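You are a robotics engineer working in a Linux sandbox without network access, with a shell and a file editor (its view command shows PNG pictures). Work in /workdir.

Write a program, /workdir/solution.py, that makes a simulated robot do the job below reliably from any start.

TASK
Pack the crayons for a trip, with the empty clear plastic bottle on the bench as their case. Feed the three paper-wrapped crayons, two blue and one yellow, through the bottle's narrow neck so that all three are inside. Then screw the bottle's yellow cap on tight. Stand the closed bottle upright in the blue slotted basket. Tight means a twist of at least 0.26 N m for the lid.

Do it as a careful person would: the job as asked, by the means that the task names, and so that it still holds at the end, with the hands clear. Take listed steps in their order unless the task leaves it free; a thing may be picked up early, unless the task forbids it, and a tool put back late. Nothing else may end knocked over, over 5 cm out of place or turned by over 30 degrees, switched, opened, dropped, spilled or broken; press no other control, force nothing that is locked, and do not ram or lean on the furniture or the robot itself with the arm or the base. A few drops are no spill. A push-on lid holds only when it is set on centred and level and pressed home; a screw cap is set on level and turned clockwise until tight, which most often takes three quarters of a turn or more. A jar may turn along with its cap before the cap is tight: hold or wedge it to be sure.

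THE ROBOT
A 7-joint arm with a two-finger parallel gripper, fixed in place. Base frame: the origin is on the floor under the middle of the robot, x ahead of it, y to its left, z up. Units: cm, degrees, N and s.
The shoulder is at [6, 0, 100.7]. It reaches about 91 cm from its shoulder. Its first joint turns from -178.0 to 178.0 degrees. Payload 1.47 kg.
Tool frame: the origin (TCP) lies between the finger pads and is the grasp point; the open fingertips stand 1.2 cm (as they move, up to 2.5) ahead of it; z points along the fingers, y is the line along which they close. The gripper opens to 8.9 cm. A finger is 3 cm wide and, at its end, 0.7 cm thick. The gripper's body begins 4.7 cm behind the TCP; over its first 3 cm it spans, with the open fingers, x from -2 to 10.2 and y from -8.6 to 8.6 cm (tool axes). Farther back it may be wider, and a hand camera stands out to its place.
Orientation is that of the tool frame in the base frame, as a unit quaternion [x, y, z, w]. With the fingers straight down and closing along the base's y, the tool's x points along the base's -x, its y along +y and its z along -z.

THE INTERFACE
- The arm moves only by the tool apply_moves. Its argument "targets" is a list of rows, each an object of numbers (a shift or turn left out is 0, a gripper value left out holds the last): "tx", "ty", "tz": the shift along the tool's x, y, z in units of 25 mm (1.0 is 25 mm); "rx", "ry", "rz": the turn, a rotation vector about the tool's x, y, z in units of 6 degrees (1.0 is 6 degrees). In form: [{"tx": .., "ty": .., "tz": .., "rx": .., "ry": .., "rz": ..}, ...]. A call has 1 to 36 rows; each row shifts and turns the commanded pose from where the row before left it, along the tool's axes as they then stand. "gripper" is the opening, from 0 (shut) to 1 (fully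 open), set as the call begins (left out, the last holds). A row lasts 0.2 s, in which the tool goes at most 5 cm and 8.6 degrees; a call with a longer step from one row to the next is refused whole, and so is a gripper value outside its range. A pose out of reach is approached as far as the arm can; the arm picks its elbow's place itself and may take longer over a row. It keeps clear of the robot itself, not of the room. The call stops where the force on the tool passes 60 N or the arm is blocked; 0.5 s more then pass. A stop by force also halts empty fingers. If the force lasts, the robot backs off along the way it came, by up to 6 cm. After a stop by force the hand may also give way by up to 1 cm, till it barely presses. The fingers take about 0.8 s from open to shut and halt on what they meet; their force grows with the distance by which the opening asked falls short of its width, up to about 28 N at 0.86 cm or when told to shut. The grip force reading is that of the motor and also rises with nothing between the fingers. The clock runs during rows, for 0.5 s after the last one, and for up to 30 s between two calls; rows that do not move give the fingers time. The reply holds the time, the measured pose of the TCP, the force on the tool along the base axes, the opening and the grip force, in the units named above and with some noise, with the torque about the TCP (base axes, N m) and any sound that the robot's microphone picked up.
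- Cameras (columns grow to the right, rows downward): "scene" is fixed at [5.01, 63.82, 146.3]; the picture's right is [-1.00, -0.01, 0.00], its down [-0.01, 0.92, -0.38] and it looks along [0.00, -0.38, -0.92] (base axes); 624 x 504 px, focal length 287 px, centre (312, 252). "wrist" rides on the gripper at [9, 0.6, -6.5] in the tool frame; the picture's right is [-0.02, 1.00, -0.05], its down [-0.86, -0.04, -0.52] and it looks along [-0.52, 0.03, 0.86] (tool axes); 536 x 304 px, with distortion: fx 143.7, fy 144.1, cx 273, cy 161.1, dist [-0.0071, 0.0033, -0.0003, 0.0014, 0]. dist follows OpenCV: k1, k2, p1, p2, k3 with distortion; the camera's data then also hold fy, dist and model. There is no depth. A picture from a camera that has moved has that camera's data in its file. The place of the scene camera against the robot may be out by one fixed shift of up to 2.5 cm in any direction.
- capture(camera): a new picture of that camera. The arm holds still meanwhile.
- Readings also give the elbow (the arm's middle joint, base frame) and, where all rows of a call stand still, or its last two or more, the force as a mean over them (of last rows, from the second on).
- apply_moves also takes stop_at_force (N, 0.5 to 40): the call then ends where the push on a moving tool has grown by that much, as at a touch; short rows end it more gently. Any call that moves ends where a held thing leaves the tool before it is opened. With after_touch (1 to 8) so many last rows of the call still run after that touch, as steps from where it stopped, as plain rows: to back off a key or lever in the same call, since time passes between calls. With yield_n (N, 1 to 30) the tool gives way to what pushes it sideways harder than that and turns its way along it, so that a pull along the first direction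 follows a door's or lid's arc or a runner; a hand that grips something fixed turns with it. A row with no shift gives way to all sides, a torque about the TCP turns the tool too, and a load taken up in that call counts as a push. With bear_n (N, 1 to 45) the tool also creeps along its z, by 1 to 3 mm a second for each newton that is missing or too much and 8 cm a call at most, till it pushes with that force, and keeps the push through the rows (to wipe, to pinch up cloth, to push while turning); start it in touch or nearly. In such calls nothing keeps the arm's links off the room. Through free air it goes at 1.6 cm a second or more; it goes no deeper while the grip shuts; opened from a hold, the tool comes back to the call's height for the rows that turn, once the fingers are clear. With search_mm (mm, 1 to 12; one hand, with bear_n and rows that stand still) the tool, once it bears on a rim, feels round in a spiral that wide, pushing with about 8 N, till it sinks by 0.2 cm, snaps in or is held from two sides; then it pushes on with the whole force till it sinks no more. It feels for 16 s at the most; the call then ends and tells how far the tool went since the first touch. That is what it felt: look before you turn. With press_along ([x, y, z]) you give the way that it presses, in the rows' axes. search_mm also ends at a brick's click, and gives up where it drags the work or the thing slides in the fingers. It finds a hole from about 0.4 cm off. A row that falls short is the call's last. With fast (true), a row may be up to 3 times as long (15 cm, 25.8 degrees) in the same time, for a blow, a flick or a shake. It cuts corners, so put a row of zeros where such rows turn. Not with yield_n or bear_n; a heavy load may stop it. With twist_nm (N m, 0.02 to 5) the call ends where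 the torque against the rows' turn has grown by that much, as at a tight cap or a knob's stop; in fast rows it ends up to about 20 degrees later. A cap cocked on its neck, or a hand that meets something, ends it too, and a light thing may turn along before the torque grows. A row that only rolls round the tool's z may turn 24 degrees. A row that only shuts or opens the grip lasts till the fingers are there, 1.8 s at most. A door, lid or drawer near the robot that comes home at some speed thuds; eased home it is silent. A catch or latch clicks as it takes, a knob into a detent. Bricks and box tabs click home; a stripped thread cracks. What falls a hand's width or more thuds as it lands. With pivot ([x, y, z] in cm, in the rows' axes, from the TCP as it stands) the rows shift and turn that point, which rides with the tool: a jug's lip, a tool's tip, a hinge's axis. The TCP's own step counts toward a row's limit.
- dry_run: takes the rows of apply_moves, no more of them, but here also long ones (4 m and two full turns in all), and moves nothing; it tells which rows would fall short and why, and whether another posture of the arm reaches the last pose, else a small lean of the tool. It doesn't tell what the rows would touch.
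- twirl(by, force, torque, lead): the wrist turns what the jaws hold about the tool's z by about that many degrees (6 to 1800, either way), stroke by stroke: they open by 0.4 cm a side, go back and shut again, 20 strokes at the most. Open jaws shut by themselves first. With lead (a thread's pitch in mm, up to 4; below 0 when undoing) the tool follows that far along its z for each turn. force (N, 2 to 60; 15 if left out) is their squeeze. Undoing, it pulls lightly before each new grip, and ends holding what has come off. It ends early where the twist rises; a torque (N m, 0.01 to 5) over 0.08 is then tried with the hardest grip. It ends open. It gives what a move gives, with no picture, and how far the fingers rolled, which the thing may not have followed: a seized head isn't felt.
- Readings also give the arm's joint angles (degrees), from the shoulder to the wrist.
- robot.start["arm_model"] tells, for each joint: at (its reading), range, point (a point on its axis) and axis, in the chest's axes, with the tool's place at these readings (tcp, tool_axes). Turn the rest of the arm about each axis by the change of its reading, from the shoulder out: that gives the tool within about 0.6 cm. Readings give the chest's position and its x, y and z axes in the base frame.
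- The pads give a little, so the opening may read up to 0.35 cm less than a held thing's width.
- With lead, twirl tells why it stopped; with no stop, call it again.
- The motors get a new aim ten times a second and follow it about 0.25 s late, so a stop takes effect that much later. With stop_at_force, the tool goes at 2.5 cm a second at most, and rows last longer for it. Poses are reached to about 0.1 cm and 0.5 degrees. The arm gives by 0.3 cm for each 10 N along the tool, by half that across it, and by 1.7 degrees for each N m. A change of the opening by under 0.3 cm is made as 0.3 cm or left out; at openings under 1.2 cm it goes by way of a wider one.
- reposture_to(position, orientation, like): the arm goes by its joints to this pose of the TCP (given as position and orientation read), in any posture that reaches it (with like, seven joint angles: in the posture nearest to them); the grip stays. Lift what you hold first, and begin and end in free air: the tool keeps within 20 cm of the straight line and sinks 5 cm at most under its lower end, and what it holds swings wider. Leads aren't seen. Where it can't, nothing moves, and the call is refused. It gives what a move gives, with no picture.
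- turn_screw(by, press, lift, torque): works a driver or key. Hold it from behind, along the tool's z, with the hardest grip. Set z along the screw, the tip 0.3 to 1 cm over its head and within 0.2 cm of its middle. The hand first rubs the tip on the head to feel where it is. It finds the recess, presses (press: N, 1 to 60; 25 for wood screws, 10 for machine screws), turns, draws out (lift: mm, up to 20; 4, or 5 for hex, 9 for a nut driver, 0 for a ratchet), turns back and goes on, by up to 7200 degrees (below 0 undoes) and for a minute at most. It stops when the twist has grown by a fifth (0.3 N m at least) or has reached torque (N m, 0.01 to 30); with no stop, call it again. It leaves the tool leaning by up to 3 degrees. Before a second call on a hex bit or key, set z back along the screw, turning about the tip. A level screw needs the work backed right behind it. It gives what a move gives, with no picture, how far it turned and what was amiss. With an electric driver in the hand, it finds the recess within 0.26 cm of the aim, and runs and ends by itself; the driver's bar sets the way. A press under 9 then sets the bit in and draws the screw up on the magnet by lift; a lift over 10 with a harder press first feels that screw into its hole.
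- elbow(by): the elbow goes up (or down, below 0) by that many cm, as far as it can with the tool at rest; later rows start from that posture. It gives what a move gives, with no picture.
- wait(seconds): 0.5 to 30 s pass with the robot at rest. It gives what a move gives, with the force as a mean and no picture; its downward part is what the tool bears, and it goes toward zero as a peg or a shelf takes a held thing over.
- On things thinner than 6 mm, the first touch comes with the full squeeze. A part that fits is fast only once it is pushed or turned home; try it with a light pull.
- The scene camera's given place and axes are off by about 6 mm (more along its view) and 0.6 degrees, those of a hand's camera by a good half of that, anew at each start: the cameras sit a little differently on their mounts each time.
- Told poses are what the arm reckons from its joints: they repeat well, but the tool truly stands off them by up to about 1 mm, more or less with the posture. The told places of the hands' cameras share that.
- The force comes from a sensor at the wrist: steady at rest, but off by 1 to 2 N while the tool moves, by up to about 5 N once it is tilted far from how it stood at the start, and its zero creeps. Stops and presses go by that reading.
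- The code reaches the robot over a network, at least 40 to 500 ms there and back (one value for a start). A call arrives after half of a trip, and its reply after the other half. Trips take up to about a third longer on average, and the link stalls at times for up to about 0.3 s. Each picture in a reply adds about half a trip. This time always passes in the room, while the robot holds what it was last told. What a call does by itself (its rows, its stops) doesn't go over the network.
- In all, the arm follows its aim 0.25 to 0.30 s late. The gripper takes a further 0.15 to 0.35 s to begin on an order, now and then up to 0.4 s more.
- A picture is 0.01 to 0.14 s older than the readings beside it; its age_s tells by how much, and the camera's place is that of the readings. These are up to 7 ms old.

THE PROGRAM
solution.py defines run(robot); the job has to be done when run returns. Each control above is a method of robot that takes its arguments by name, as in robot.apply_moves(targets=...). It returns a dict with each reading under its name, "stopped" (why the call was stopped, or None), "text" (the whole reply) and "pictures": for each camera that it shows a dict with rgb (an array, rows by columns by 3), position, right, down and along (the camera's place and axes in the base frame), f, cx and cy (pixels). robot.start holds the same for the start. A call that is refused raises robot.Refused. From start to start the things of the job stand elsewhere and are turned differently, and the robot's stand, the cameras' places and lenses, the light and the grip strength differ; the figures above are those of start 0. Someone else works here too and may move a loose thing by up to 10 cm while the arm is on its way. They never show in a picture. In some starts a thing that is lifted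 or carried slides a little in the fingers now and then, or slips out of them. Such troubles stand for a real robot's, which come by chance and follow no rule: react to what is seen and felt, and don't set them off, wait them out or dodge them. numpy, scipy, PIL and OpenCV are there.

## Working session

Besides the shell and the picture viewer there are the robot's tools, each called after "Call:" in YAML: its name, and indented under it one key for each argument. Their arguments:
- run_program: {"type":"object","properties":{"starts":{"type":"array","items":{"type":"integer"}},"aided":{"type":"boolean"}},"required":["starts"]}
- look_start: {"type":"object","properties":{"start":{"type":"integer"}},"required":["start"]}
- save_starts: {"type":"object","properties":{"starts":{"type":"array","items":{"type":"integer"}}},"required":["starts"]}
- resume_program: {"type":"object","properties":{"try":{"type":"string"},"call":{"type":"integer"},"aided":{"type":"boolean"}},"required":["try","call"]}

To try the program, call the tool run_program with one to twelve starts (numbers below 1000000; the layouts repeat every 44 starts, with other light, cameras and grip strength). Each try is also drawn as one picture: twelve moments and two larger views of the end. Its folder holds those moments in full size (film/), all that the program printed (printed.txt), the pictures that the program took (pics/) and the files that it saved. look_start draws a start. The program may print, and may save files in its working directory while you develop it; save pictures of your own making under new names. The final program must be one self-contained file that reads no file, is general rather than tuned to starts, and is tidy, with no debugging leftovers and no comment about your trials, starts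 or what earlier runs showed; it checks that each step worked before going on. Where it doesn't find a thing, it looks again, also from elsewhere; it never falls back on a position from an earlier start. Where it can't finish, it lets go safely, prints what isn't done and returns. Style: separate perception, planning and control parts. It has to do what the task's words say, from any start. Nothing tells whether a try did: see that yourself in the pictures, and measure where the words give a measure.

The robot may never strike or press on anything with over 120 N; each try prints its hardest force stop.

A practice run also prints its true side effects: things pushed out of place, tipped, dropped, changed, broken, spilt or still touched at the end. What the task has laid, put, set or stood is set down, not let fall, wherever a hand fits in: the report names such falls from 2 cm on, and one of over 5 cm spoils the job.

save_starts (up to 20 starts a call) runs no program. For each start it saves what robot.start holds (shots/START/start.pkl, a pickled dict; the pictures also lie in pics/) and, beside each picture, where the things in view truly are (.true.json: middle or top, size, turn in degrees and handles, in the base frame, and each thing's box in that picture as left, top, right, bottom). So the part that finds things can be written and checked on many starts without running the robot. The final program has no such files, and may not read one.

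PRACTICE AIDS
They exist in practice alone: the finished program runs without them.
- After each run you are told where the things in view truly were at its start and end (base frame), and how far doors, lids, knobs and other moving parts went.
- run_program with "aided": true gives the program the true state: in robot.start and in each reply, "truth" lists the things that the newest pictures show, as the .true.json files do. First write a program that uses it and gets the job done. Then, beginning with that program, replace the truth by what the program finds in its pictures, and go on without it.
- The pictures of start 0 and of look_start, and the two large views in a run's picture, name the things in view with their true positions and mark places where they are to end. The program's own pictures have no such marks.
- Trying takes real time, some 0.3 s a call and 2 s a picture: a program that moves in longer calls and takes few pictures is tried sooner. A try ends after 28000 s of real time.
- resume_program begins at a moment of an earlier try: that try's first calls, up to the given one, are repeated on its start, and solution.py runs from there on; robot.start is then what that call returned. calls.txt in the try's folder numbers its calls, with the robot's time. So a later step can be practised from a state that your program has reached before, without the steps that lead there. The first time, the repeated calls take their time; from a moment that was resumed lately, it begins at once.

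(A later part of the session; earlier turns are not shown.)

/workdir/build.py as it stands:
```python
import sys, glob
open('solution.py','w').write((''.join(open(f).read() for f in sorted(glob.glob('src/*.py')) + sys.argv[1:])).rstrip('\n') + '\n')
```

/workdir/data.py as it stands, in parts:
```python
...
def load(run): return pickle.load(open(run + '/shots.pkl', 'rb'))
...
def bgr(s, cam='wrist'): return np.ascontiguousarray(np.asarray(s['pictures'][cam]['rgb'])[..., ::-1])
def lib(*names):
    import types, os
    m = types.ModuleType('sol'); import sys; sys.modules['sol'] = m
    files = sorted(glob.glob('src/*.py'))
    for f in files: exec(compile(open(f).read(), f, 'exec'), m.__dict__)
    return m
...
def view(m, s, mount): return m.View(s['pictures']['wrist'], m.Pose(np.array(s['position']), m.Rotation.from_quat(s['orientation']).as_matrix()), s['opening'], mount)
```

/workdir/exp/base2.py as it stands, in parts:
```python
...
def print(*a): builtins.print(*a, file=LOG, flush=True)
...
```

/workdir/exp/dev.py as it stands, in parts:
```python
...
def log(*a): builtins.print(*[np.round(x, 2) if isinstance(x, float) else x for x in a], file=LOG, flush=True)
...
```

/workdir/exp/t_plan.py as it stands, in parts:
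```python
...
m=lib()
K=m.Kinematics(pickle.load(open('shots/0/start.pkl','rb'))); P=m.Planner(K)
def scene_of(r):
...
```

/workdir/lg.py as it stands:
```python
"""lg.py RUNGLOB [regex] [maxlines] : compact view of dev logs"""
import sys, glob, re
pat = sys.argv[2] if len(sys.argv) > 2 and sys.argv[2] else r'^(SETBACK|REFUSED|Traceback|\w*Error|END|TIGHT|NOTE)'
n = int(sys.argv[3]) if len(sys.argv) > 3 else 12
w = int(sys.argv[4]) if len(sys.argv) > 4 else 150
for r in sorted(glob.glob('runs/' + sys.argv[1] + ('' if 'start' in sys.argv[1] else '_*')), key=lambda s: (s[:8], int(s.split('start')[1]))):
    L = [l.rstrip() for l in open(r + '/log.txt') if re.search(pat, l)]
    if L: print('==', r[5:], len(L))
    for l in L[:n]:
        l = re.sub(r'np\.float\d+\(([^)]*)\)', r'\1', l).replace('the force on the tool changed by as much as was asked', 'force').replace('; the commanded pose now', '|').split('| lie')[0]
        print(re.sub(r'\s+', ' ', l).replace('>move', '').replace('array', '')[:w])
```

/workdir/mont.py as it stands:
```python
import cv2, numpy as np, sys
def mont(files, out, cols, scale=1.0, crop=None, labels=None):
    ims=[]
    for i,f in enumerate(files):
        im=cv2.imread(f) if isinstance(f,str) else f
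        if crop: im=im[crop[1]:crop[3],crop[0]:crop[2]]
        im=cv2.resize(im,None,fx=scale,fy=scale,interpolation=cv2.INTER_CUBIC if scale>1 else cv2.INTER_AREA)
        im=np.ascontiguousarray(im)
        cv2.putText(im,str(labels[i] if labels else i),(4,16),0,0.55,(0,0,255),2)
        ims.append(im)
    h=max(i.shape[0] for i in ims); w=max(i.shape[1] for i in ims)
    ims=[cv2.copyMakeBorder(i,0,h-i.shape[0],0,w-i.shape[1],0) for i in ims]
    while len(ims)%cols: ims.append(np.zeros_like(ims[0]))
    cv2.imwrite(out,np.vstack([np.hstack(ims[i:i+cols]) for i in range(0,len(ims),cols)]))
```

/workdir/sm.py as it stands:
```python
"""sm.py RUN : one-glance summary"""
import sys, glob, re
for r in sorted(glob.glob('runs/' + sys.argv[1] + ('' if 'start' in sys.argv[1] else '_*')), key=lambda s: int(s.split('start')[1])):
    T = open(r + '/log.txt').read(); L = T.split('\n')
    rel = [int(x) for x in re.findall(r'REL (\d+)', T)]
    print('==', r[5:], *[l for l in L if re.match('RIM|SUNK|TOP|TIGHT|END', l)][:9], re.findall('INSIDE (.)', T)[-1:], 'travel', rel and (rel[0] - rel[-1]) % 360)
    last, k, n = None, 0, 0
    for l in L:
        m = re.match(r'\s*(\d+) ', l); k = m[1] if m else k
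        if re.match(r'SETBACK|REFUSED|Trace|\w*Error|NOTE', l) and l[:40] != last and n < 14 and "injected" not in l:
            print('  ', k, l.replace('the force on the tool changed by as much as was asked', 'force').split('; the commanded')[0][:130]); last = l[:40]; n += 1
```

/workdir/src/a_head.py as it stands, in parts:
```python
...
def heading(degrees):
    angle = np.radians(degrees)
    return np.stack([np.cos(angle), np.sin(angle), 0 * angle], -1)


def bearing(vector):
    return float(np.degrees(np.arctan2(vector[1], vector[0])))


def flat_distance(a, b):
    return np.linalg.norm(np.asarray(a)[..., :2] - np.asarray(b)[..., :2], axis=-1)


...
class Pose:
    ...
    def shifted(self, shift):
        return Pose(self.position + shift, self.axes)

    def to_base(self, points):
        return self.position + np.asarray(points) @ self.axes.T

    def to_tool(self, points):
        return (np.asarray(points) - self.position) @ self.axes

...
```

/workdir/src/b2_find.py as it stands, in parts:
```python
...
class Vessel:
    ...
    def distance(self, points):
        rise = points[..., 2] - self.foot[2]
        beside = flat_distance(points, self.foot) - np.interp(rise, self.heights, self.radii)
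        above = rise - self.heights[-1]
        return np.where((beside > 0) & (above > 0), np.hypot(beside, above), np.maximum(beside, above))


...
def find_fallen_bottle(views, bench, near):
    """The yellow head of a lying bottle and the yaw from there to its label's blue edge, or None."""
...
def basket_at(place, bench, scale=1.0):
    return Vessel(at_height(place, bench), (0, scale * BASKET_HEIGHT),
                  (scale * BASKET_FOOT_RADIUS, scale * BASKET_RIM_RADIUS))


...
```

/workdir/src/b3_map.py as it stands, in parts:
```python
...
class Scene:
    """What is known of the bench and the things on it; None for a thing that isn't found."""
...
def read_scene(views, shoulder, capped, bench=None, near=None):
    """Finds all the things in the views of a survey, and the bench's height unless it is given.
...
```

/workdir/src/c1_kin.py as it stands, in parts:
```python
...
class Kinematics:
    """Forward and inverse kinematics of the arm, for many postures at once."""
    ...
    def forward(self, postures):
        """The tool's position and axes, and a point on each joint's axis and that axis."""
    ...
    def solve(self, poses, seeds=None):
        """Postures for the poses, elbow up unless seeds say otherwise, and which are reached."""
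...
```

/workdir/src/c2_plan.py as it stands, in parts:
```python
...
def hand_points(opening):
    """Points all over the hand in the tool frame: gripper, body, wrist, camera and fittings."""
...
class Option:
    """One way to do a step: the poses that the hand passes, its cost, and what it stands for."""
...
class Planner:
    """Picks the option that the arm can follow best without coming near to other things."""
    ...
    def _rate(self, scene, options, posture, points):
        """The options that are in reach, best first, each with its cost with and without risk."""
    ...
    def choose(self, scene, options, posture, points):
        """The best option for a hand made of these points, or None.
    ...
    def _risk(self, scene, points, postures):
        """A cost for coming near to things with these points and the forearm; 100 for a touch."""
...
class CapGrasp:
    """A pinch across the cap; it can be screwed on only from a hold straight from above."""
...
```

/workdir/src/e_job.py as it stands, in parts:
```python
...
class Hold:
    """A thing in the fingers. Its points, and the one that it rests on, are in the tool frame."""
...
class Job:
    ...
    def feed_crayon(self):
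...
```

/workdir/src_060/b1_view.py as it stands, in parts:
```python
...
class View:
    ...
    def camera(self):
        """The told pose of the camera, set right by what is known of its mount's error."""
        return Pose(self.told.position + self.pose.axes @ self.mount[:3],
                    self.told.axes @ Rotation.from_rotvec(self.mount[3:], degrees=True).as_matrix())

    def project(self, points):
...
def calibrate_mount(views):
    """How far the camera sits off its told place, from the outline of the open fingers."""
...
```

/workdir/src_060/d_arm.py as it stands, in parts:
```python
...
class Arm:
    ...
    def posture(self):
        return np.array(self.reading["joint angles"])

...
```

Call:
run_program:
  starts: [1041,1043,1044,1045,1046,1047,1049,1050]
  aided: true

```text
start 1041: the program ran to its end; ended at 1170 s after 782 calls; force stops 0; side effects: bottle was dropped, not set down; bottle/cap was dropped, not set down; picture: runs/067_start1041/film.png
truly, at the start (base frame, cm): crayon middle [15.9, 69.8, 76.3], turned 74.0 degrees; bottle top [36.7, 28.0, 76.3], turned 178.0 degrees; crayon middle [22.3, 41.2, 76.3], turned 117.0 degrees; water bottle middle [36.7, 28.0, 86.5], turned 178.0 degrees; waste basket middle [59.3, 31.6, 86.4], turned 52.0 degrees
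truly, at the end (base frame, cm): water bottle middle [58.0, 30.3, 86.9], turned 37.0 degrees
Done; the cap took a twist of at least 0.38 N m.

start 1043: the program ran to its end; ended at 640 s after 524 calls; force stops 0; side effects: bottle tipped; bottle was dropped, not set down; picture: runs/067_start1043/film.png
truly, at the start (base frame, cm): crayon middle [32.2, 42.8, 75.8], turned 53.0 degrees; bottle top [22.9, 36.4, 75.8], turned 139.0 degrees; crayon middle [5.2, 57.6, 75.8], turned -13.0 degrees; crayon middle [14.0, 61.4, 75.8], turned -39.0 degrees; water bottle middle [22.9, 36.4, 86.0], turned 139.0 degrees
truly, at the end (base frame, cm): crayon middle [26.2, 46.7, 76.1], turned 75.0 degrees; bottle top [24.5, 40.6, 78.6], turned 165.0 degrees; crayon middle [25.4, 47.0, 76.2], turned 75.0 degrees; crayon middle [26.7, 45.6, 76.3], turned -105.0 degrees; water bottle middle [27.1, 50.5, 78.5], turned 165.0 degrees
Giving up: the hand has no clear way to the bottle.
Not done: the cap isn't on the bottle; the cap wasn't felt to take 0.26 N m; the closed bottle isn't seen to stand in the basket.

start 1044: the program ran to its end; ended at 1023 s after 696 calls; force stops 0; side effects: bottle was dropped, not set down; bottle/cap was dropped, not set down; picture: runs/067_start1044/film.png
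truly, at the start (base frame, cm): crayon middle [34.6, 50.0, 77.0], turned 128.0 degrees; bottle top [23.8, 36.4, 77.0], turned -49.0 degrees; crayon middle [11.9, 47.8, 77.0], turned 179.0 degrees; crayon middle [5.0, 57.4, 77.0], turned -66.0 degrees; water bottle middle [23.8, 36.4, 87.3], turned -49.0 degrees
truly, at the end (base frame, cm): water bottle middle [54.2, 39.3, 87.7], turned 81.0 degrees
Done; the cap took a twist of at least 0.32 N m.

start 1045: the program ran to its end; ended at 1170 s after 811 calls; force stops 1, the hardest at 60 N; side effects: bottle was dropped, not set down; picture: runs/067_start1045/film.png
truly, at the start (base frame, cm): crayon middle [25.3, 34.7, 77.1], turned -51.0 degrees; bottle top [45.1, 23.2, 77.1], turned -147.0 degrees; crayon middle [31.5, 38.1, 77.1], turned 112.0 degrees; crayon middle [10.6, 49.3, 77.1], turned -156.0 degrees; water bottle middle [45.1, 23.2, 87.4], turned -147.0 degrees
truly, at the end (base frame, cm): water bottle middle [57.2, 28.3, 87.8], turned -33.0 degrees; blue waste basket top [59.0, 29.4, 77.1], turned 20.0 degrees; lid middle [57.2, 28.3, 98.1], turned -65.0 degrees; paper ball middle [76.0, 21.6, 78.8], turned 14.0 degrees; waste basket middle [59.0, 29.4, 87.2], turned 20.0 degrees
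truly, parts that move: spray bottle trigger turns from 0 (shut) to 20 (open) degrees: -0 at the start, -0 to -0 on the way, -0 at the end
Done; the cap took a twist of at least 0.30 N m.

start 1046: the program ran to its end; ended at 1000 s after 652 calls; force stops 0; side effects: bottle was dropped, not set down; picture: runs/067_start1046/film.png
truly, at the start (base frame, cm): crayon middle [21.5, 41.7, 75.5], turned 179.0 degrees; bottle top [38.7, 25.8, 75.5], turned 25.0 degrees; crayon middle [33.7, 49.5, 75.5], turned -156.0 degrees; crayon middle [41.3, 39.3, 75.5], turned 50.0 degrees; water bottle middle [38.7, 25.8, 85.8], turned 25.0 degrees
truly, at the end (base frame, cm): crayon middle [55.6, 35.2, 79.9], turned 100.0 degrees; water bottle middle [56.7, 35.3, 86.2], turned -107.0 degrees; lid middle [56.7, 35.3, 96.5], turned -148.0 degrees
Done; the cap took a twist of at least 0.46 N m.

start 1047: the program ran to its end; ended at 1128 s after 779 calls; force stops 0; side effects: bottle was dropped, not set down; bottle/cap was dropped, not set down; picture: runs/067_start1047/film.png
truly, at the start (base frame, cm): crayon middle [34.8, 28.1, 76.8], turned -8.0 degrees; crayon middle [3.2, 54.8, 76.8], turned 8.0 degrees; crayon middle [13.2, 66.0, 76.8], turned 82.0 degrees; water bottle middle [17.4, 49.0, 87.0], turned 39.0 degrees; blue waste basket top [57.4, 36.7, 76.7], turned 29.0 degrees; green basket's bag middle [25.0, 82.4, 90.2]
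truly, at the end (base frame, cm): crayon middle [56.4, 35.2, 81.1], turned 66.0 degrees; crayon middle [55.6, 35.4, 81.0], turned 66.0 degrees; water bottle middle [55.4, 35.4, 87.4], turned -47.0 degrees; blue waste basket top [57.4, 36.7, 76.7], turned 29.0 degrees
Done; the cap took a twist of at least 0.28 N m.

start 1049: the program ran to its end; ended at 683 s after 504 calls; force stops 0; side effects: none; picture: runs/067_start1049/film.png
truly, at the start (base frame, cm): crayon middle [10.3, 67.7, 75.4], turned -8.0 degrees; bottle top [36.4, 31.7, 75.4], turned 51.0 degrees; crayon middle [22.3, 38.7, 75.4], turned -66.0 degrees; crayon middle [36.7, 76.1, 75.4], turned 133.0 degrees; water bottle middle [36.4, 31.7, 85.7], turned 51.0 degrees; blue waste basket top [54.1, 42.3, 75.4], turned 44.0 degrees
truly, at the end (base frame, cm): crayon middle [36.1, 31.8, 79.3], turned -136.0 degrees; crayon middle [38.0, 32.3, 80.0], turned 176.0 degrees; crayon middle [36.7, 76.1, 75.4], turned 133.0 degrees; water bottle middle [36.4, 31.7, 85.7], turned 51.0 degrees; blue waste basket top [54.1, 42.3, 75.4], turned 44.0 degrees; waste basket middle [54.1, 42.3, 85.6], turned 44.0 degrees; lid middle [37.0, 40.5, 75.7], turned 67.0 degrees
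truly, parts that move: spray bottle trigger turns from 0 (shut) to 20 (open) degrees: -0 at the start, -0 to -0 on the way, -0 at the end
Giving up: a crayon isn't where it was.
Not done: crayons not in the bottle: blue; the cap isn't on the bottle; the cap wasn't felt to take 0.26 N m; the closed bottle isn't seen to stand in the basket.

start 1050: the program ran to its end; ended at 1950 s after 935 calls; force stops 0; side effects: none; picture: runs/067_start1050/film.png
truly, at the start (base frame, cm): crayon middle [13.4, 40.5, 76.9], turned 51.0 degrees; bottle top [27.1, 24.0, 76.9], turned -121.0 degrees; crayon middle [3.5, 53.1, 76.9], turned 157.0 degrees; crayon middle [31.8, 43.2, 76.9], turned 92.0 degrees; water bottle middle [27.1, 24.0, 87.2], turned -121.0 degrees; blue waste basket top [52.5, 31.1, 76.9], turned 25.0 degrees; waste basket middle [52.5, 31.1, 87.0], turned 25.0 degrees; lid middle [35.4, 29.3, 77.2], turned 72.0 degrees; paper ball middle [41.1, 50.4, 78.6], turned 0.0 degrees
truly, at the end (base frame, cm): crayon middle [49.4, 10.3, 81.0], turned -77.0 degrees; bottle top [48.7, 10.3, 76.9], turned 179.0 degrees; crayon middle [48.5, 10.6, 80.9], turned 53.0 degrees; water bottle middle [48.7, 10.3, 87.2], turned 179.0 degrees; blue waste basket top [52.5, 31.1, 76.9], turned 25.0 degrees; lid middle [18.6, 46.5, 77.2], turned 163.0 degrees; green basket's bag middle [21.2, 78.3, 90.4]; green basket's bag drawstring middle [21.3, 79.2, 90.7]; paper ball middle [41.1, 50.4, 78.6], turned 0.0 degrees; waste basket middle [21.3, 78.2, 87.0], turned 45.0 degrees; outer folded bag strip middle [36.9, 62.7, 77.7], its own corners [[25.2, 59.5, 76.5], [33.7, 51.0, 76.5], [41.2, 58.6, 76.6], [32.8, 67.1, 76.6]], 37% lying open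; orange peel middle [21.2, 78.2, 84.6], turned 115.0 degrees; bin bag roll middle [38.4, 64.2, 78.4], turned -45.0 degrees; inner folded bag strip middle [38.3, 64.1, 78.2], its own corners [[32.8, 67.1, 76.6], [41.3, 58.6, 76.6], [42.8, 60.1, 76.6], [34.3, 68.6, 76.6]], 15% lying open; wad of stained kitchen paper middle [21.4, 78.4, 80.5], turned 130.0 degrees; waste basket middle [52.5, 31.1, 87.0], turned 25.0 degrees
Not done: the cap isn't on the bottle; the cap wasn't felt to take 0.26 N m; the closed bottle isn't seen to stand in the basket.
```

```bash
cd /workdir && sed -i 's/n < 9:/n < 14 and "injected" not in l:/' sm.py && python3 sm.py 067 | cut -c1-150
```

```text
== 067_start1041 RIM 0.01 SUNK 0.67 TOP -0.03 TIGHT 0.38 END [] True 0.38 True 8 ['3'] travel 270
   96 SETBACK the crayon slipped | None
   205 REFUSED go_to><genexpr>>swing_to>swing reposture_to it found no way there; nothing moved
   214 SETBACK the arm found no way across | None
   215 REFUSED go_to><genexpr>>swing_to>swing reposture_to it found no way there; nothing moved
   224 SETBACK the arm found no way across | None
   225 REFUSED go_to><genexpr>>swing_to>swing reposture_to it found no way there; nothing moved
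   353 NOTE toppled [([47.0, 18.9, 79.0], 90)]
   399 NOTE fallen [54.07 12.74 79.06] 138.0 HeadGrasp(pitch=45.0)
   485 NOTE dropped cap [([36.0, 25.9, 76.5], 0)]
   540 NOTE dropped cap []
   586 NOTE upturned 3.69
   722 NOTE into basket [([58.0, 30.3, 86.9], 0)] [59.29 31.71 75.86]
== 067_start1043 END [] False 0.0 False 10 ['3'] travel []
   162 NOTE toppled [([27.1, 50.5, 78.5], 90)]
   164 SETBACK the hand has no clear way to the bottle | None
== 067_start1044 RIM 0.01 SUNK 0.67 TOP -0.07 TIGHT 0.32 END [] True 0.32 True 6 ['3'] travel 268
   179 NOTE dropped cap [([46.6, 17.6, 77.3], 0)]
   234 NOTE dropped cap [([48.4, 14.7, 77.3], 0)]
   289 NOTE dropped cap []
   336 NOTE upturned 0.79
   385 SETBACK the arm was stopped on its way | the held thing left the tool
   432 NOTE upturned None
   452 NOTE upturned 1.74
   597 NOTE toppled [([32.4, 33.3, 87.3], 0)]
   655 NOTE into basket [([54.2, 39.3, 87.7], 0)] [56.32 40.43 76.61]
== 067_start1045 RIM -0.02 SUNK 0.63 TOP -0.02 TIGHT 0.3 TOP -0.03 TIGHT 0.28 TIGHT 0.22 END [] True 0.3 True 7 ['3'] travel 271
   164 NOTE toppled [([36.1, 32.6, 79.8], 90)]
   166 SETBACK the bottle isn't to be seen | None
   370 NOTE fallen [30.15 39.67 79.87] -49.0 HeadGrasp(pitch=45.0)
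   440 NOTE dropped cap [([45.6, 32.2, 77.4], 180)]
   486 NOTE upturned None
   505 NOTE upturned 0.46
   770 NOTE into basket [([57.2, 28.3, 87.8], 0)] [59.18 29.41 76.67]
== 067_start1046 RIM -0.01 SUNK 0.61 TOP -0.05 TIGHT 0.46 END [] True 0.46 True 4 ['3'] travel 270
   109 SETBACK the fingers missed the crayon | None
   172 NOTE cramped the cap 69.08 6.55
   261 NOTE dropped cap [([44.6, 18.9, 75.8], 180)]
   307 NOTE upturned 0.85
   346 NOTE cap moved [44.54 18.98 75.58] [46.32 16.51 75.58]
   351 NOTE upturned 0.62
   494 NOTE toppled [([25.9, 55.1, 78.2], 90)]
   540 NOTE fallen [23.88 64.89 78.3 ] -78.0 HeadGrasp(pitch=0.0)
   611 NOTE into basket [([56.7, 35.3, 86.2], 0)] [58.33 36.49 75.1 ]
== 067_start1047 RIM 0.01 SUNK 0.65 TOP -0.05 TIGHT 0.28 TOP -0.03 TIGHT 0.28 TIGHT 0.25 END [] True 0.28 True 5 ['3'] travel 268
   88 NOTE cramped a crayon 14.02 9.91
   185 NOTE toppled [([5.9, 56.8, 79.5], 90)]
   232 NOTE fallen [-1.9  62.75 79.56] -37.0 HeadGrasp(pitch=0.0)
   300 NOTE dropped cap [([32.9, 36.6, 77.0], 0)]
   356 NOTE dropped cap [([29.9, 36.1, 77.0], 0)]
   412 NOTE dropped cap [([27.8, 34.3, 77.0], 180)]
   458 NOTE upturned 58.95
   476 NOTE upturned 0.82
   738 NOTE into basket [([55.4, 35.4, 87.4], 0)] [57.51 36.83 76.36]
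== 067_start1049 END ['blue'] False 0.0 False 10 ['2'] travel []
   85 NOTE cramped a crayon 25.88 24.0
   89 SETBACK a crayon isn't where it was | None
   90 NOTE cramped a crayon 26.37 26.37
   134 SETBACK a crayon isn't where it was | None
   135 NOTE cramped a crayon 24.65 24.65
   181 SETBACK a crayon isn't where it was | None
   409 NOTE cramped a crayon 25.34 25.34
   455 SETBACK a crayon isn't where it was | None
== 067_start1050 END [] False 0.0 False 0 ['3'] travel []
```

```bash
cd /workdir
grep -E "^(PLAN|LOW|CAP|RING|SCENE)" runs/067_start1050/log.txt | sed -n 11,32p | cut -c1-150; grep -E "^(PLAN|SCENE)" runs/067_start1049/log.txt | sed -n '1p;6,9p' | cut -c1-230; python3 - <<'E'
from data import *
from mont import mont
S=load('runs/067_start1049'); i=[k for k,s in enumerate(S) if s['n']==89][0]
ims=[bgr(S[i]),bgr(S[14])]
print(S[i]['position'])
S=load('runs/067_start1050'); I=[k for k,s in enumerate(S) if s['tag'].endswith('pick_cap>look')]
ims+=[bgr(S[I[1]]),bgr(S[I[2]])]
mont(ims,'tmp/m.png',2,1.4)
E
```

```text
SCENE 76.52 [52.59 31.15] ring [27.11 23.93 96.48] cap [35.58 29.35 76.87] [(53.4, 0.8, 225, 'y', 0.64), (-3.4, 29.4, 176, 'b', 0.58), (47.3, 79.6, 21
PLAN the bottle CapGrasp(yaw=78.59695963553253, pitch=12.0) 10.65
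RING [27.06 23.95 96.48] 0.83 0.05
LOW (np.float64(10.735445451329706), array([48.28, 10.2 , 99.28]))
RING [48.65 10.33 96.48] 0.79 0.15
PLAN the cap CapGrasp(yaw=np.float64(90.0), pitch=50.0) 7.14
CAP [35.4  29.34 77.  ]
LOW (np.float64(11.77238687081124), array([17.51, 46.41, 87.63]))
PLAN the cap CapGrasp(yaw=np.float64(210.0), pitch=25.0) 5.02
CAP [16.51 46.33 77.  ]
LOW (np.float64(2.349905371704687), array([18.64, 46.47, 80.57]))
PLAN the cap CapGrasp(yaw=np.float64(210.0), pitch=25.0) 4.73
CAP [18.49 46.33 77.  ]
LOW (np.float64(2.3112721701145427), array([18.72, 46.51, 80.56]))
PLAN the cap CapGrasp(yaw=np.float64(210.0), pitch=25.0) 4.78
CAP [18.58 46.35 77.  ]
LOW (np.float64(2.290248936632192), array([18.74, 46.51, 80.56]))
PLAN the cap CapGrasp(yaw=np.float64(210.0), pitch=25.0) 4.77
CAP [18.58 46.38 77.  ]
LOW (np.float64(2.2694865558665427), array([18.69, 46.48, 80.49]))
PLAN the cap CapGrasp(yaw=np.float64(210.0), pitch=25.0) 4.72
CAP [18.49 46.3  77.  ]
SCENE 75.13 [54.35 42.36] ring [36.44 31.72 95.09] cap [37.1  40.54 75.61] [(22.3, 38.8, 294, 'y', 0.93), (10.3, 67.7, 352, 'b', 0.93), (36.9, 75.9, 133, 'b', 0.84), (24.3, 83.3, 260, 'y', 0.58)]
PLAN a crayon CrayonGrasp(flip=0, pitch=35.0, offset=0.0, skew=-40) 25.88
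SCENE 75.05 [54.3  42.38] ring [36.42 31.74 95.01] cap [37.08 40.57 75.62] [(36.8, 76.2, 133, 'b', 0.91), (58.8, 9.9, 231, 'y', 0.63), (80.0, 36.7, 56, 'y', 0.6), (30.5, 18.6, 310, 'y', 0.58)]
PLAN a crayon CrayonGrasp(flip=0, pitch=35.0, offset=0.0, skew=-40) 26.37
SCENE 75.05 [54.26 42.31] ring [36.47 31.65 95.01] cap [37.11 40.5  75.75] [(36.8, 76.1, 133, 'b', 0.91), (68.6, 22.7, 52, 'y', 0.59), (70.3, 24.3, 231, 'y', 0.55), (77.0, 33.1, 52, 'y', 0.54)]
[36.85, 75.73, 82.14]
```

View /workdir/tmp/m.png

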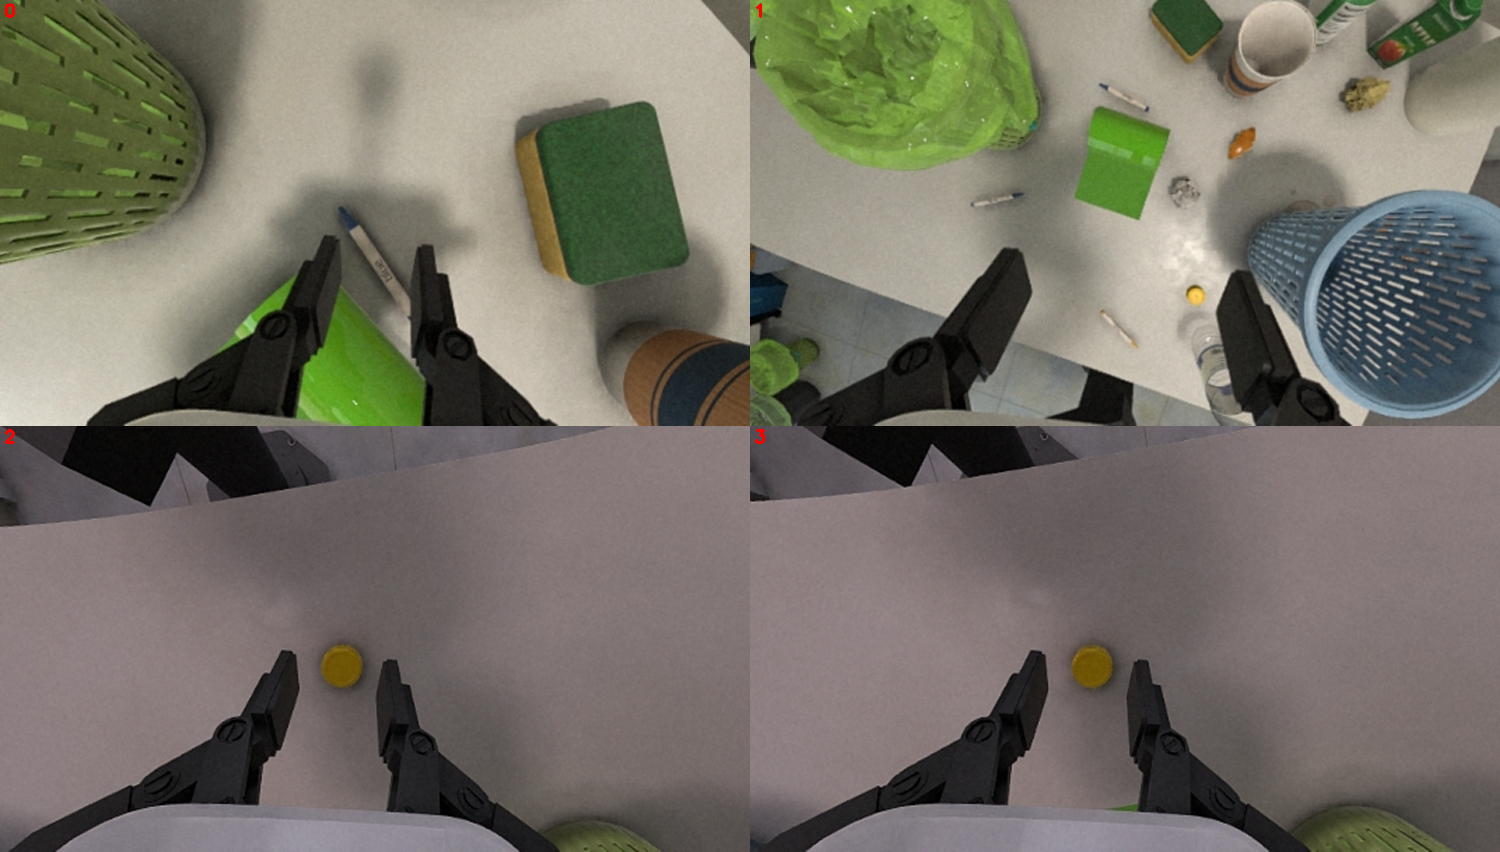

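```bash
cd /workdir && cat >> data.py <<'E'
def replay(L, run, before, capped=False, near=None):
    """scene from the last survey before this call, and a planner"""
    S = load('runs/' + run); mount = L.calibrate_mount([view(L, s, np.zeros(6)) for s in S[:19]])
    V = [s for s in S if s['n'] < before and 'survey' in s['tag']][-19:]
    bench = float([l for l in open('runs/%s/log.txt' % run) if l.startswith('BENCH')][0].split()[1])
    st = pickle.load(open('shots/0/start.pkl', 'rb')); K = L.Kinematics(st); vs = [view(L, s, mount) for s in V]
    return L.read_scene(vs, K.shoulder, capped, bench, near), L.Planner(K), vs, S
E
python3 - <<'E'
from data import *
L=lib()
sc,P,vs,S=replay(L,'067_start1050',200)
sc.ring=np.array([48.65,10.33,96.48]); sc.cap=None; cap=np.array([18.58,46.35,77]); pts=L.hand_points(4.6); q=np.array([60,10,0,90,0,70,0.])
for g in [L.CapGrasp(y,0.) for y in (0,90,180,270)]:
    pose=g.pose(cap,sc.bench); o=L.Option([pose.shifted(4*L.UP),pose],0,g)
    r=P._rate(sc,[o],q,pts); c=P.choose(sc,[o],q,pts); print(g,r and r[0][:2],c and c.cost)
    p=pose.to_base(pts); d=sc.clutter.distance(p); print('  clutter',d.min(),p[d.argmin()])
D=sc.clutter.distances; idx=np.argwhere(D<0); p=sc.clutter.corner+idx*1.25; p=p[L.flat_distance(p,cap)<14]; print(len(p),p.min(0),p.max(0))
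print('--- 1043')
sc,P,vs,S=replay(L,'067_start1043',210,False,np.array([23,36,95.]))
h=sc.fallen_bottle; print(h); pts=L.hand_points(5.6)
for g in L.HEAD_GRASPS:
    pose=g.pose(h); o=L.Option([pose.shifted(4*L.UP),pose],0,g); qq,ok=P.kinematics.solve(o.poses); p=pose.to_base(pts); d=sc.clutter.distance(p)
    print(g,ok,qq[0],P._risk(sc,p,qq),d.min(),p[d.argmin()])
print('--- 1045')
L.best_first0=L.best_first
sc,P,vs,S=replay(L,'067_start1045',210,False,np.array([45,23,95.]))
def bf(f,least,near=None): 
    f=list(f); print('    ',[(round(float(s.score),2),s.place[:2],round(s.yaw)) for s in L.best_first0(f,0)[:4]]); return L.best_first0(f,least,near)
L.best_first=bf; close=[v for v in vs if v.camera.position[2]<sc.bench+48]
L.find_fallen_bottle(close,sc.bench,np.array([45,23,95.]))
c=np.array([36.1,32.6,79.8]); close.sort(key=lambda v:np.linalg.norm(v.camera.position-c)); T=[]
for v in close[:4]:
    u=v.project(c).astype(int)+100; im=np.pad(v.rgb[...,::-1].astype(np.uint8),((100,100),(100,100),(0,0)))[u[1]-65:u[1]+65,u[0]-65:u[0]+65]; T.append(cv2.resize(im,(330,330),interpolation=cv2.INTER_CUBIC))
cv2.imwrite('tmp/m.png',np.hstack(T))
E
```

```text
CapGrasp(yaw=0, pitch=0.0) (np.float64(39.66650192171034), np.float64(0.18702270839818397)) 39.66650192171034
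  clutter 4.255168105802751 [30.18 47.95 85.72]
CapGrasp(yaw=90, pitch=0.0) (np.float64(39.54492714483527), np.float64(0.08719536995897854)) 39.54492714483527
  clutter 6.136786648070817 [25.92 47.05 83.22]
CapGrasp(yaw=180, pitch=0.0) (np.float64(39.31495052396937), np.float64(0.26301250071760424)) 39.31495052396937
  clutter 6.539941417620879 [17.68 40.75 97.82]
CapGrasp(yaw=270, pitch=0.0) (np.float64(40.926940896108576), np.float64(1.8531227001951898)) 42.17574812468396
  clutter 3.6912067942035436 [16.98 34.75 89.92]
33 [11.55 33.41 78.32] [ 31.55  57.16 100.82]
--- 1043
Sighting(place=array([29.75, 59.5 , 78.64]), score=np.float32(1.0), eye=array([ 50.6 ,  -6.1 , 117.31]), yaw=-105.33336342205958, colour='yellow')
HeadGrasp(pitch=0.0) [False False] [ 68.23  40.76   0.    80.15   0.    59.09 173.57] 1.113616577379781 0.7550314348006205 [27.05 60.24 78.83]
HeadGrasp(pitch=15.0) [False False] [ 68.96  61.61  -0.31  41.82  -1.24  91.49 174.25] 8.674045466423854 -0.3249151059934397 [ 32.33  68.92 100.04]
HeadGrasp(pitch=30.0) [False False] [ 69.8   75.39  -2.16  18.38  -0.87 113.11 173.78] 100.04824368270246 -3.583210632201018 [33.71 73.94 96.78]
HeadGrasp(pitch=45.0) [False False] [ 70.46  78.96  -3.14  15.31  -1.25 125.24 173.22] 100.04967695115442 -7.0826126334896085 [33.32 78.17 92.5 ]
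HeadGrasp(pitch=60.0) [False False] [ 71.17  81.63  -4.28  15.    -1.63 135.5  172.24] 104.59666529966685 -8.157692776086291 [31.79 80.55 88.95]
--- 1045
     [(0.67, array([30.25, 39.75]), -49), (0.33, array([68.75, 47.  ]), 124), (0.23, array([52.75, 68.  ]), -50), (0.21, array([71.5, 46.5]), -111)]
```

View /workdir/tmp/m.png

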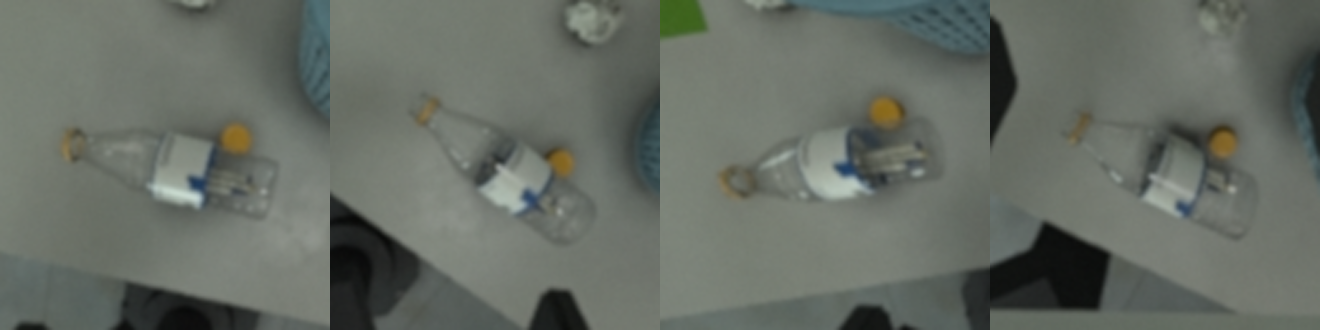

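```bash
cd /workdir && python3 lg.py 067_start1041 "^(19[6-9]|20[0-6]|22[5-9]|23[0-6]) " 30 150 | grep -v "rest \["; python3 - <<'E'
from data import *
S=load('runs/067_start1041'); s=[s for s in S if s['n']==215][0]; print(s['joint angles'],s['position'])
E
python3 lg.py 067_start1044 "^(34[4-9]|3[5-7][0-9]|38[0-6]) " 60 150 | grep -E "shot|touch|>grip|left" | grep -v release| cut -c1-140;  python3 lg.py 067_start1046 "^(31[0-9]|3[2-3][0-9]|34[0-6]) " 60 150 | grep -E "shot|touch|>grip|left" | grep -v release | cut -c1-140
```

```text
== 067_start1041 22
196 300.3 go_to><genexpr>>swing_to>swing [ 41.64 54.1 116.52] F [-0.9 -0.1 -0.5] Mz -0.07 op 3.65 q[ 32 4 13 106 -90 -9 82]
197 302.8 go_to><genexpr>>swing_to>swing [ 14.38 55.89 108.5 ] F [-0.3 -0.3 0.1] Mz -0.03 op 3.65 q[ 46 2 20 107 -129 -27 115]
198 315.1 follow><genexpr> [15.57 63.53 82.56] F [-0.5 -0.3 -0.1] Mz -0.06 op 3.65
199 shot 73 pick_crayon>look
200 316.9 pick_crayon [15.48 63.59 79.45] F [-0.8 -0.2 0.2] Mz -0.09 op 3.04
201 319.4 pick_crayon>touch_down [15.5 63.57 78.51] F [-0.2 -0.4 0.2] Mz -0.03 op 3.04 stopped in row 9: force
202 320.9 pick_crayon>take>grip [15.49 63.56 78.51] F [-0.7 -0.1 0.2] Mz -0.04 op 0.8
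203 shot 74 pick_crayon>take>look HELD crayon [0.05 0.02 3.93] tilt 8
204 323.0 go_to>withdraw [15.42 63.55 82.54] F [-0.7 -0.6 -0.5] Mz -0.09 op 0.8
205 325.7 go_to>withdraw [ 14.44 55.84 108.42] F [-0.2 -0.7 -0.7] Mz -0.04 op 0.8
225 shot 76 look HELD crayon [-0.08 0.03 3.88] tilt 5
227 353.7 go_to><genexpr>>swing_to>swing [ 18.78 48.81 109.11] F [-0.3 -0.2 -0.6] Mz -0.01 op 0.8 q[ 67 -23 10 140 -109 22 131]
228 355.3 go_to><genexpr>>swing_to>swing [ 21.05 45.27 108.52] F [-0.4 -0.1 0. ] Mz -0.02 op 0.8 q[ 82 -21 6 139 -79 50 118]
229 356.7 go_to><genexpr>>swing_to>swing [ 23.2 41.8 108.5] F [ 0. -0.4 -0.2] Mz 0.05 op 0.8 q[ 92 -12 0 125 -57 76 107]
230 367.6 follow><genexpr> [23.15 41.8 82.64] F [ 0. -0.3 0.2] Mz 0.05 op 0.8
231 371.9 lower_to_bench>touch_down [23.17 41.8 78.76] F [ 0.1 -0.4 0.4] Mz 0.05 op 0.8 stopped in row 18: force
232 373.2 lay_down>release>grip [23.17 41.79 78.77] F [ 0.2 -0.3 0.5] Mz 0.05 op 1.22
233 374.7 lay_down>release>grip [23.17 41.79 78.77] F [ 0.3 -0.5 0.5] Mz 0.06 op 4.61
234 376.2 lay_down>rise [23.14 41.75 82.77] F [ 0. -0.5 0.2] Mz 0.07 op 4.61
235 shot 77 lay_down>look
[43.7, 2.8, 23.8, 107.2, -130.2, -27.3, 116.9] [14.37, 55.87, 108.49]
344 500.4 pick_cap>turn_cap_over>turn_cap_over>grip [50.24 13.73 79.28] F [0.2 0.1 0.1] Mz 0.02 op 3.13
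345 shot 126 pick_cap>turn_cap_over>turn_cap_over>look HELD lid [-0.98 0.03 2.28] tilt 180
350 511.1 turn_cap_over>touch_down [47.76 16.25 79.67] F [-0.1 0.3 0.4] Mz -0.01 op 3.13
353 shot 127 pick_cap>turn_cap_over>turn_cap_over>look HELD lid [-0.98 0.07 2.26] tilt 90
358 524.5 turn_cap_over>touch_down [50.66 13.24 79.23] F [-0.1 0.1 0.3] Mz -0.01 op 4.62
359 525.9 pick_cap>turn_cap_over>turn_cap_over>grip [50.67 13.23 79.26] F [0. 0.1 0.1] Mz -0.01 op 3.13
360 shot 128 pick_cap>turn_cap_over>turn_cap_over>look HELD lid [0.18 0.01 2.45] tilt 90
365 536.6 turn_cap_over>touch_down [48.4 15.61 79.64] F [-0.2 0.4 0.1] Mz -0.01 op 3.13
368 shot 129 pick_cap>turn_cap_over>turn_cap_over>look HELD lid [0.29 0.02 2.53] tilt 0
372 546.2 pick_cap>pick_cap>approach>grip [ 50.14 13.83 109.14] F [-0.1 0.4 0.3] Mz -0.02 op 4.56
375 shot 130 pick_cap>pick_cap>look HELD lid [-0.12 -0.13 5.95] tilt 0
378 564.0 pick_cap>touch_down [49.25 14.91 79.3 ] F [-0.1 0.5 0.3] Mz 0.0 op 4.56
379 565.7 pick_cap>pick_cap>take>grip [49.25 14.91 79.33] F [-0.3 0.6 0.7] Mz 0.0 op 3.16
380 shot 131 pick_cap>pick_cap>take>look HELD lid [-0.15 -0.09 2.03] tilt 0
386 shot 132 look
314 492.2 turn_cap_over>touch_down [45.51 18. 77.79] F [ 0.1 -1.7 -0.6] Mz -0.11 op 4.64
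315 493.9 pick_cap>turn_cap_over>turn_cap_over>grip [45.51 18. 77.79] F [ 0.1 -1.7 -0.6] Mz -0.11 op 3.12
316 shot 107 pick_cap>turn_cap_over>turn_cap_over>look HELD lid [-1.09 -0.02 2.1 ] tilt 180
321 504.7 turn_cap_over>touch_down [43.08 20.31 78.19] F [ 0.3 1.2 -0.9] Mz -0.11 op 3.12
324 shot 108 pick_cap>turn_cap_over>turn_cap_over>look
329 518.5 turn_cap_over>touch_down [46.03 17.37 77.7 ] F [ 0.2 -1.5 -0.4] Mz -0.08 op 4.56
330 520.4 pick_cap>turn_cap_over>turn_cap_over>grip [46.07 17.36 77.72] F [ 0.2 -1.5 -0.6] Mz -0.07 op 3.08
331 shot 109 pick_cap>turn_cap_over>turn_cap_over>look HELD lid [-1.66 0.05 0.97] tilt 180
336 531.2 turn_cap_over>touch_down [43.77 19.79 78.14] F [ 0.2 1.3 -0.8] Mz -0.11 op 3.08
339 shot 110 pick_cap>turn_cap_over>turn_cap_over>look HELD lid [-2.21 -0.51 3.97] tilt 180
343 541.1 pick_cap>pick_cap>approach>grip [ 45.45 17.91 107.65] F [ 0.3 1.2 -0.8] Mz -0.12 op 4.56
346 shot 111 pick_cap>pick_cap>look
```

```bash
cd /workdir && cat > exp/refuse.py <<'E'

def _run(robot):
    job = Job(robot); arm = job.arm; K = job.kinematics
    class C:
        def distance(s, p): return np.full(len(p), 50.0)
    job.scene = Scene(75.86, None, basket_at([59.3, 31.7], 75.86), np.array([36.7, 28.0, 95.82]), None, [], C())
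    pose = arm.pose; way = pose.to_tool(pose.position + heading(bearing(pose.axes[:, 0]))); c = np.array([0, 0, 3.9])
    job.hold = Hold('crayon', True, arm.opening, pose.axes, c, np.array([c - 4.6 * way, c + 4.6 * way]), 'blue')
    swing = arm.swing
    def sw(pose, q):
        q0 = arm.posture; P = K.forward(np.linspace(q0, q, 21))[0]; line = np.linspace(P[0], P[-1], 21)
        ok = swing(pose, q); log('NOTE', ok, pose.position, q.round(), 'sink', min(P[0, 2], P[-1, 2]) - P[:, 2].min(), 'stray', np.linalg.norm(P - line, axis=1).max(), arm.posture.round() if ok else ''); return ok
    arm.swing = sw
    with suppress(Setback): job.feed_crayon()
E
python3 build.py exp/dev.py exp/refuse.py
```

```text
(no output)
```

Call:
resume_program:
  try: "067_start1041"
  call: 205
  aided: true

```text
start 1041: the program ran to its end; ended at 338 s after 18 calls; force stops 0; side effects: crayon is still touched; picture: runs/068_start1041/film.png
truly, at the start (base frame, cm): crayon middle [15.9, 69.8, 76.3], turned 74.0 degrees; bottle top [36.7, 28.0, 76.3], turned 178.0 degrees; crayon middle [22.3, 41.2, 76.3], turned 117.0 degrees; water bottle middle [36.7, 28.0, 86.5], turned 178.0 degrees; waste basket middle [59.3, 31.6, 86.4], turned 52.0 degrees
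truly, at the end (base frame, cm): crayon middle [14.2, 59.0, 106.2], turned 94.0 degrees; bottle top [36.7, 27.9, 76.3], turned 177.0 degrees; crayon middle [35.4, 28.0, 80.8], turned -176.0 degrees; crayon middle [36.1, 27.4, 80.6], turned -164.0 degrees; water bottle middle [36.7, 27.9, 86.5], turned 177.0 degrees; green basket's bag middle [30.7, 81.2, 89.7]; green basket's bag drawstring middle [30.9, 82.1, 90.0]; waste basket middle [30.9, 81.2, 86.4], turned 40.0 degrees; wad of stained kitchen paper middle [31.0, 81.3, 79.8], turned 125.0 degrees; outer folded bag strip middle [45.2, 64.5, 77.0], its own corners [[33.2, 62.2, 75.9], [41.0, 53.0, 75.9], [49.2, 60.0, 75.9], [41.4, 69.1, 75.9]], 37% lying open
truly, parts that move: spray bottle trigger turns from 0 (shut) to 20 (open) degrees: -0 at the start, -0 to -0 on the way, -0 at the end
```

```bash
cd /workdir && grep -h -E "NOTE|Trace|Error" runs/068*/log.txt | cut -c1-200
```

```text
NOTE False [ 18.89  50.25 109.24] [  59.  -20.   15.  134. -139.   10.  134.] sink 0.9 stray 1.41 
NOTE False [ 23.33  44.66 109.25] [ 67. -24.  16. 143. -90.  44.  94.] sink 0.0 stray 6.48 
NOTE False [ 27.76  39.06 109.54] [ 72. -19.  11. 130. -58.  68.  65.] sink 0.0 stray 12.72 
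NOTE False [ 32.19  33.47 112.09] [ 63. -11.   5. 108. -29.  86.  27.] sink 0.0 stray 20.36 
NOTE False [ 36.63  27.88 110.27] [ 45.   3.  -0.  89.  -5. 105. -15.] sink 0.0 stray 28.09 
NOTE False [ 32.91  60.4  120.65] [ 44.   3.  18. 103. -99.   6.  84.] sink 0.0 stray 2.63 
NOTE False [ 49.43  48.83 122.38] [ 44.   3.  12.  98. -67.  39.  51.] sink 0.0 stray 9.63 
NOTE False [ 50.19  34.36 114.58] [ 45.   3.   6.  94. -36.  72.  18.] sink 0.0 stray 18.94 
NOTE False [ 36.63  27.88 110.27] [ 45.   3.  -0.  89.  -5. 105. -15.] sink 0.0 stray 28.09 
```

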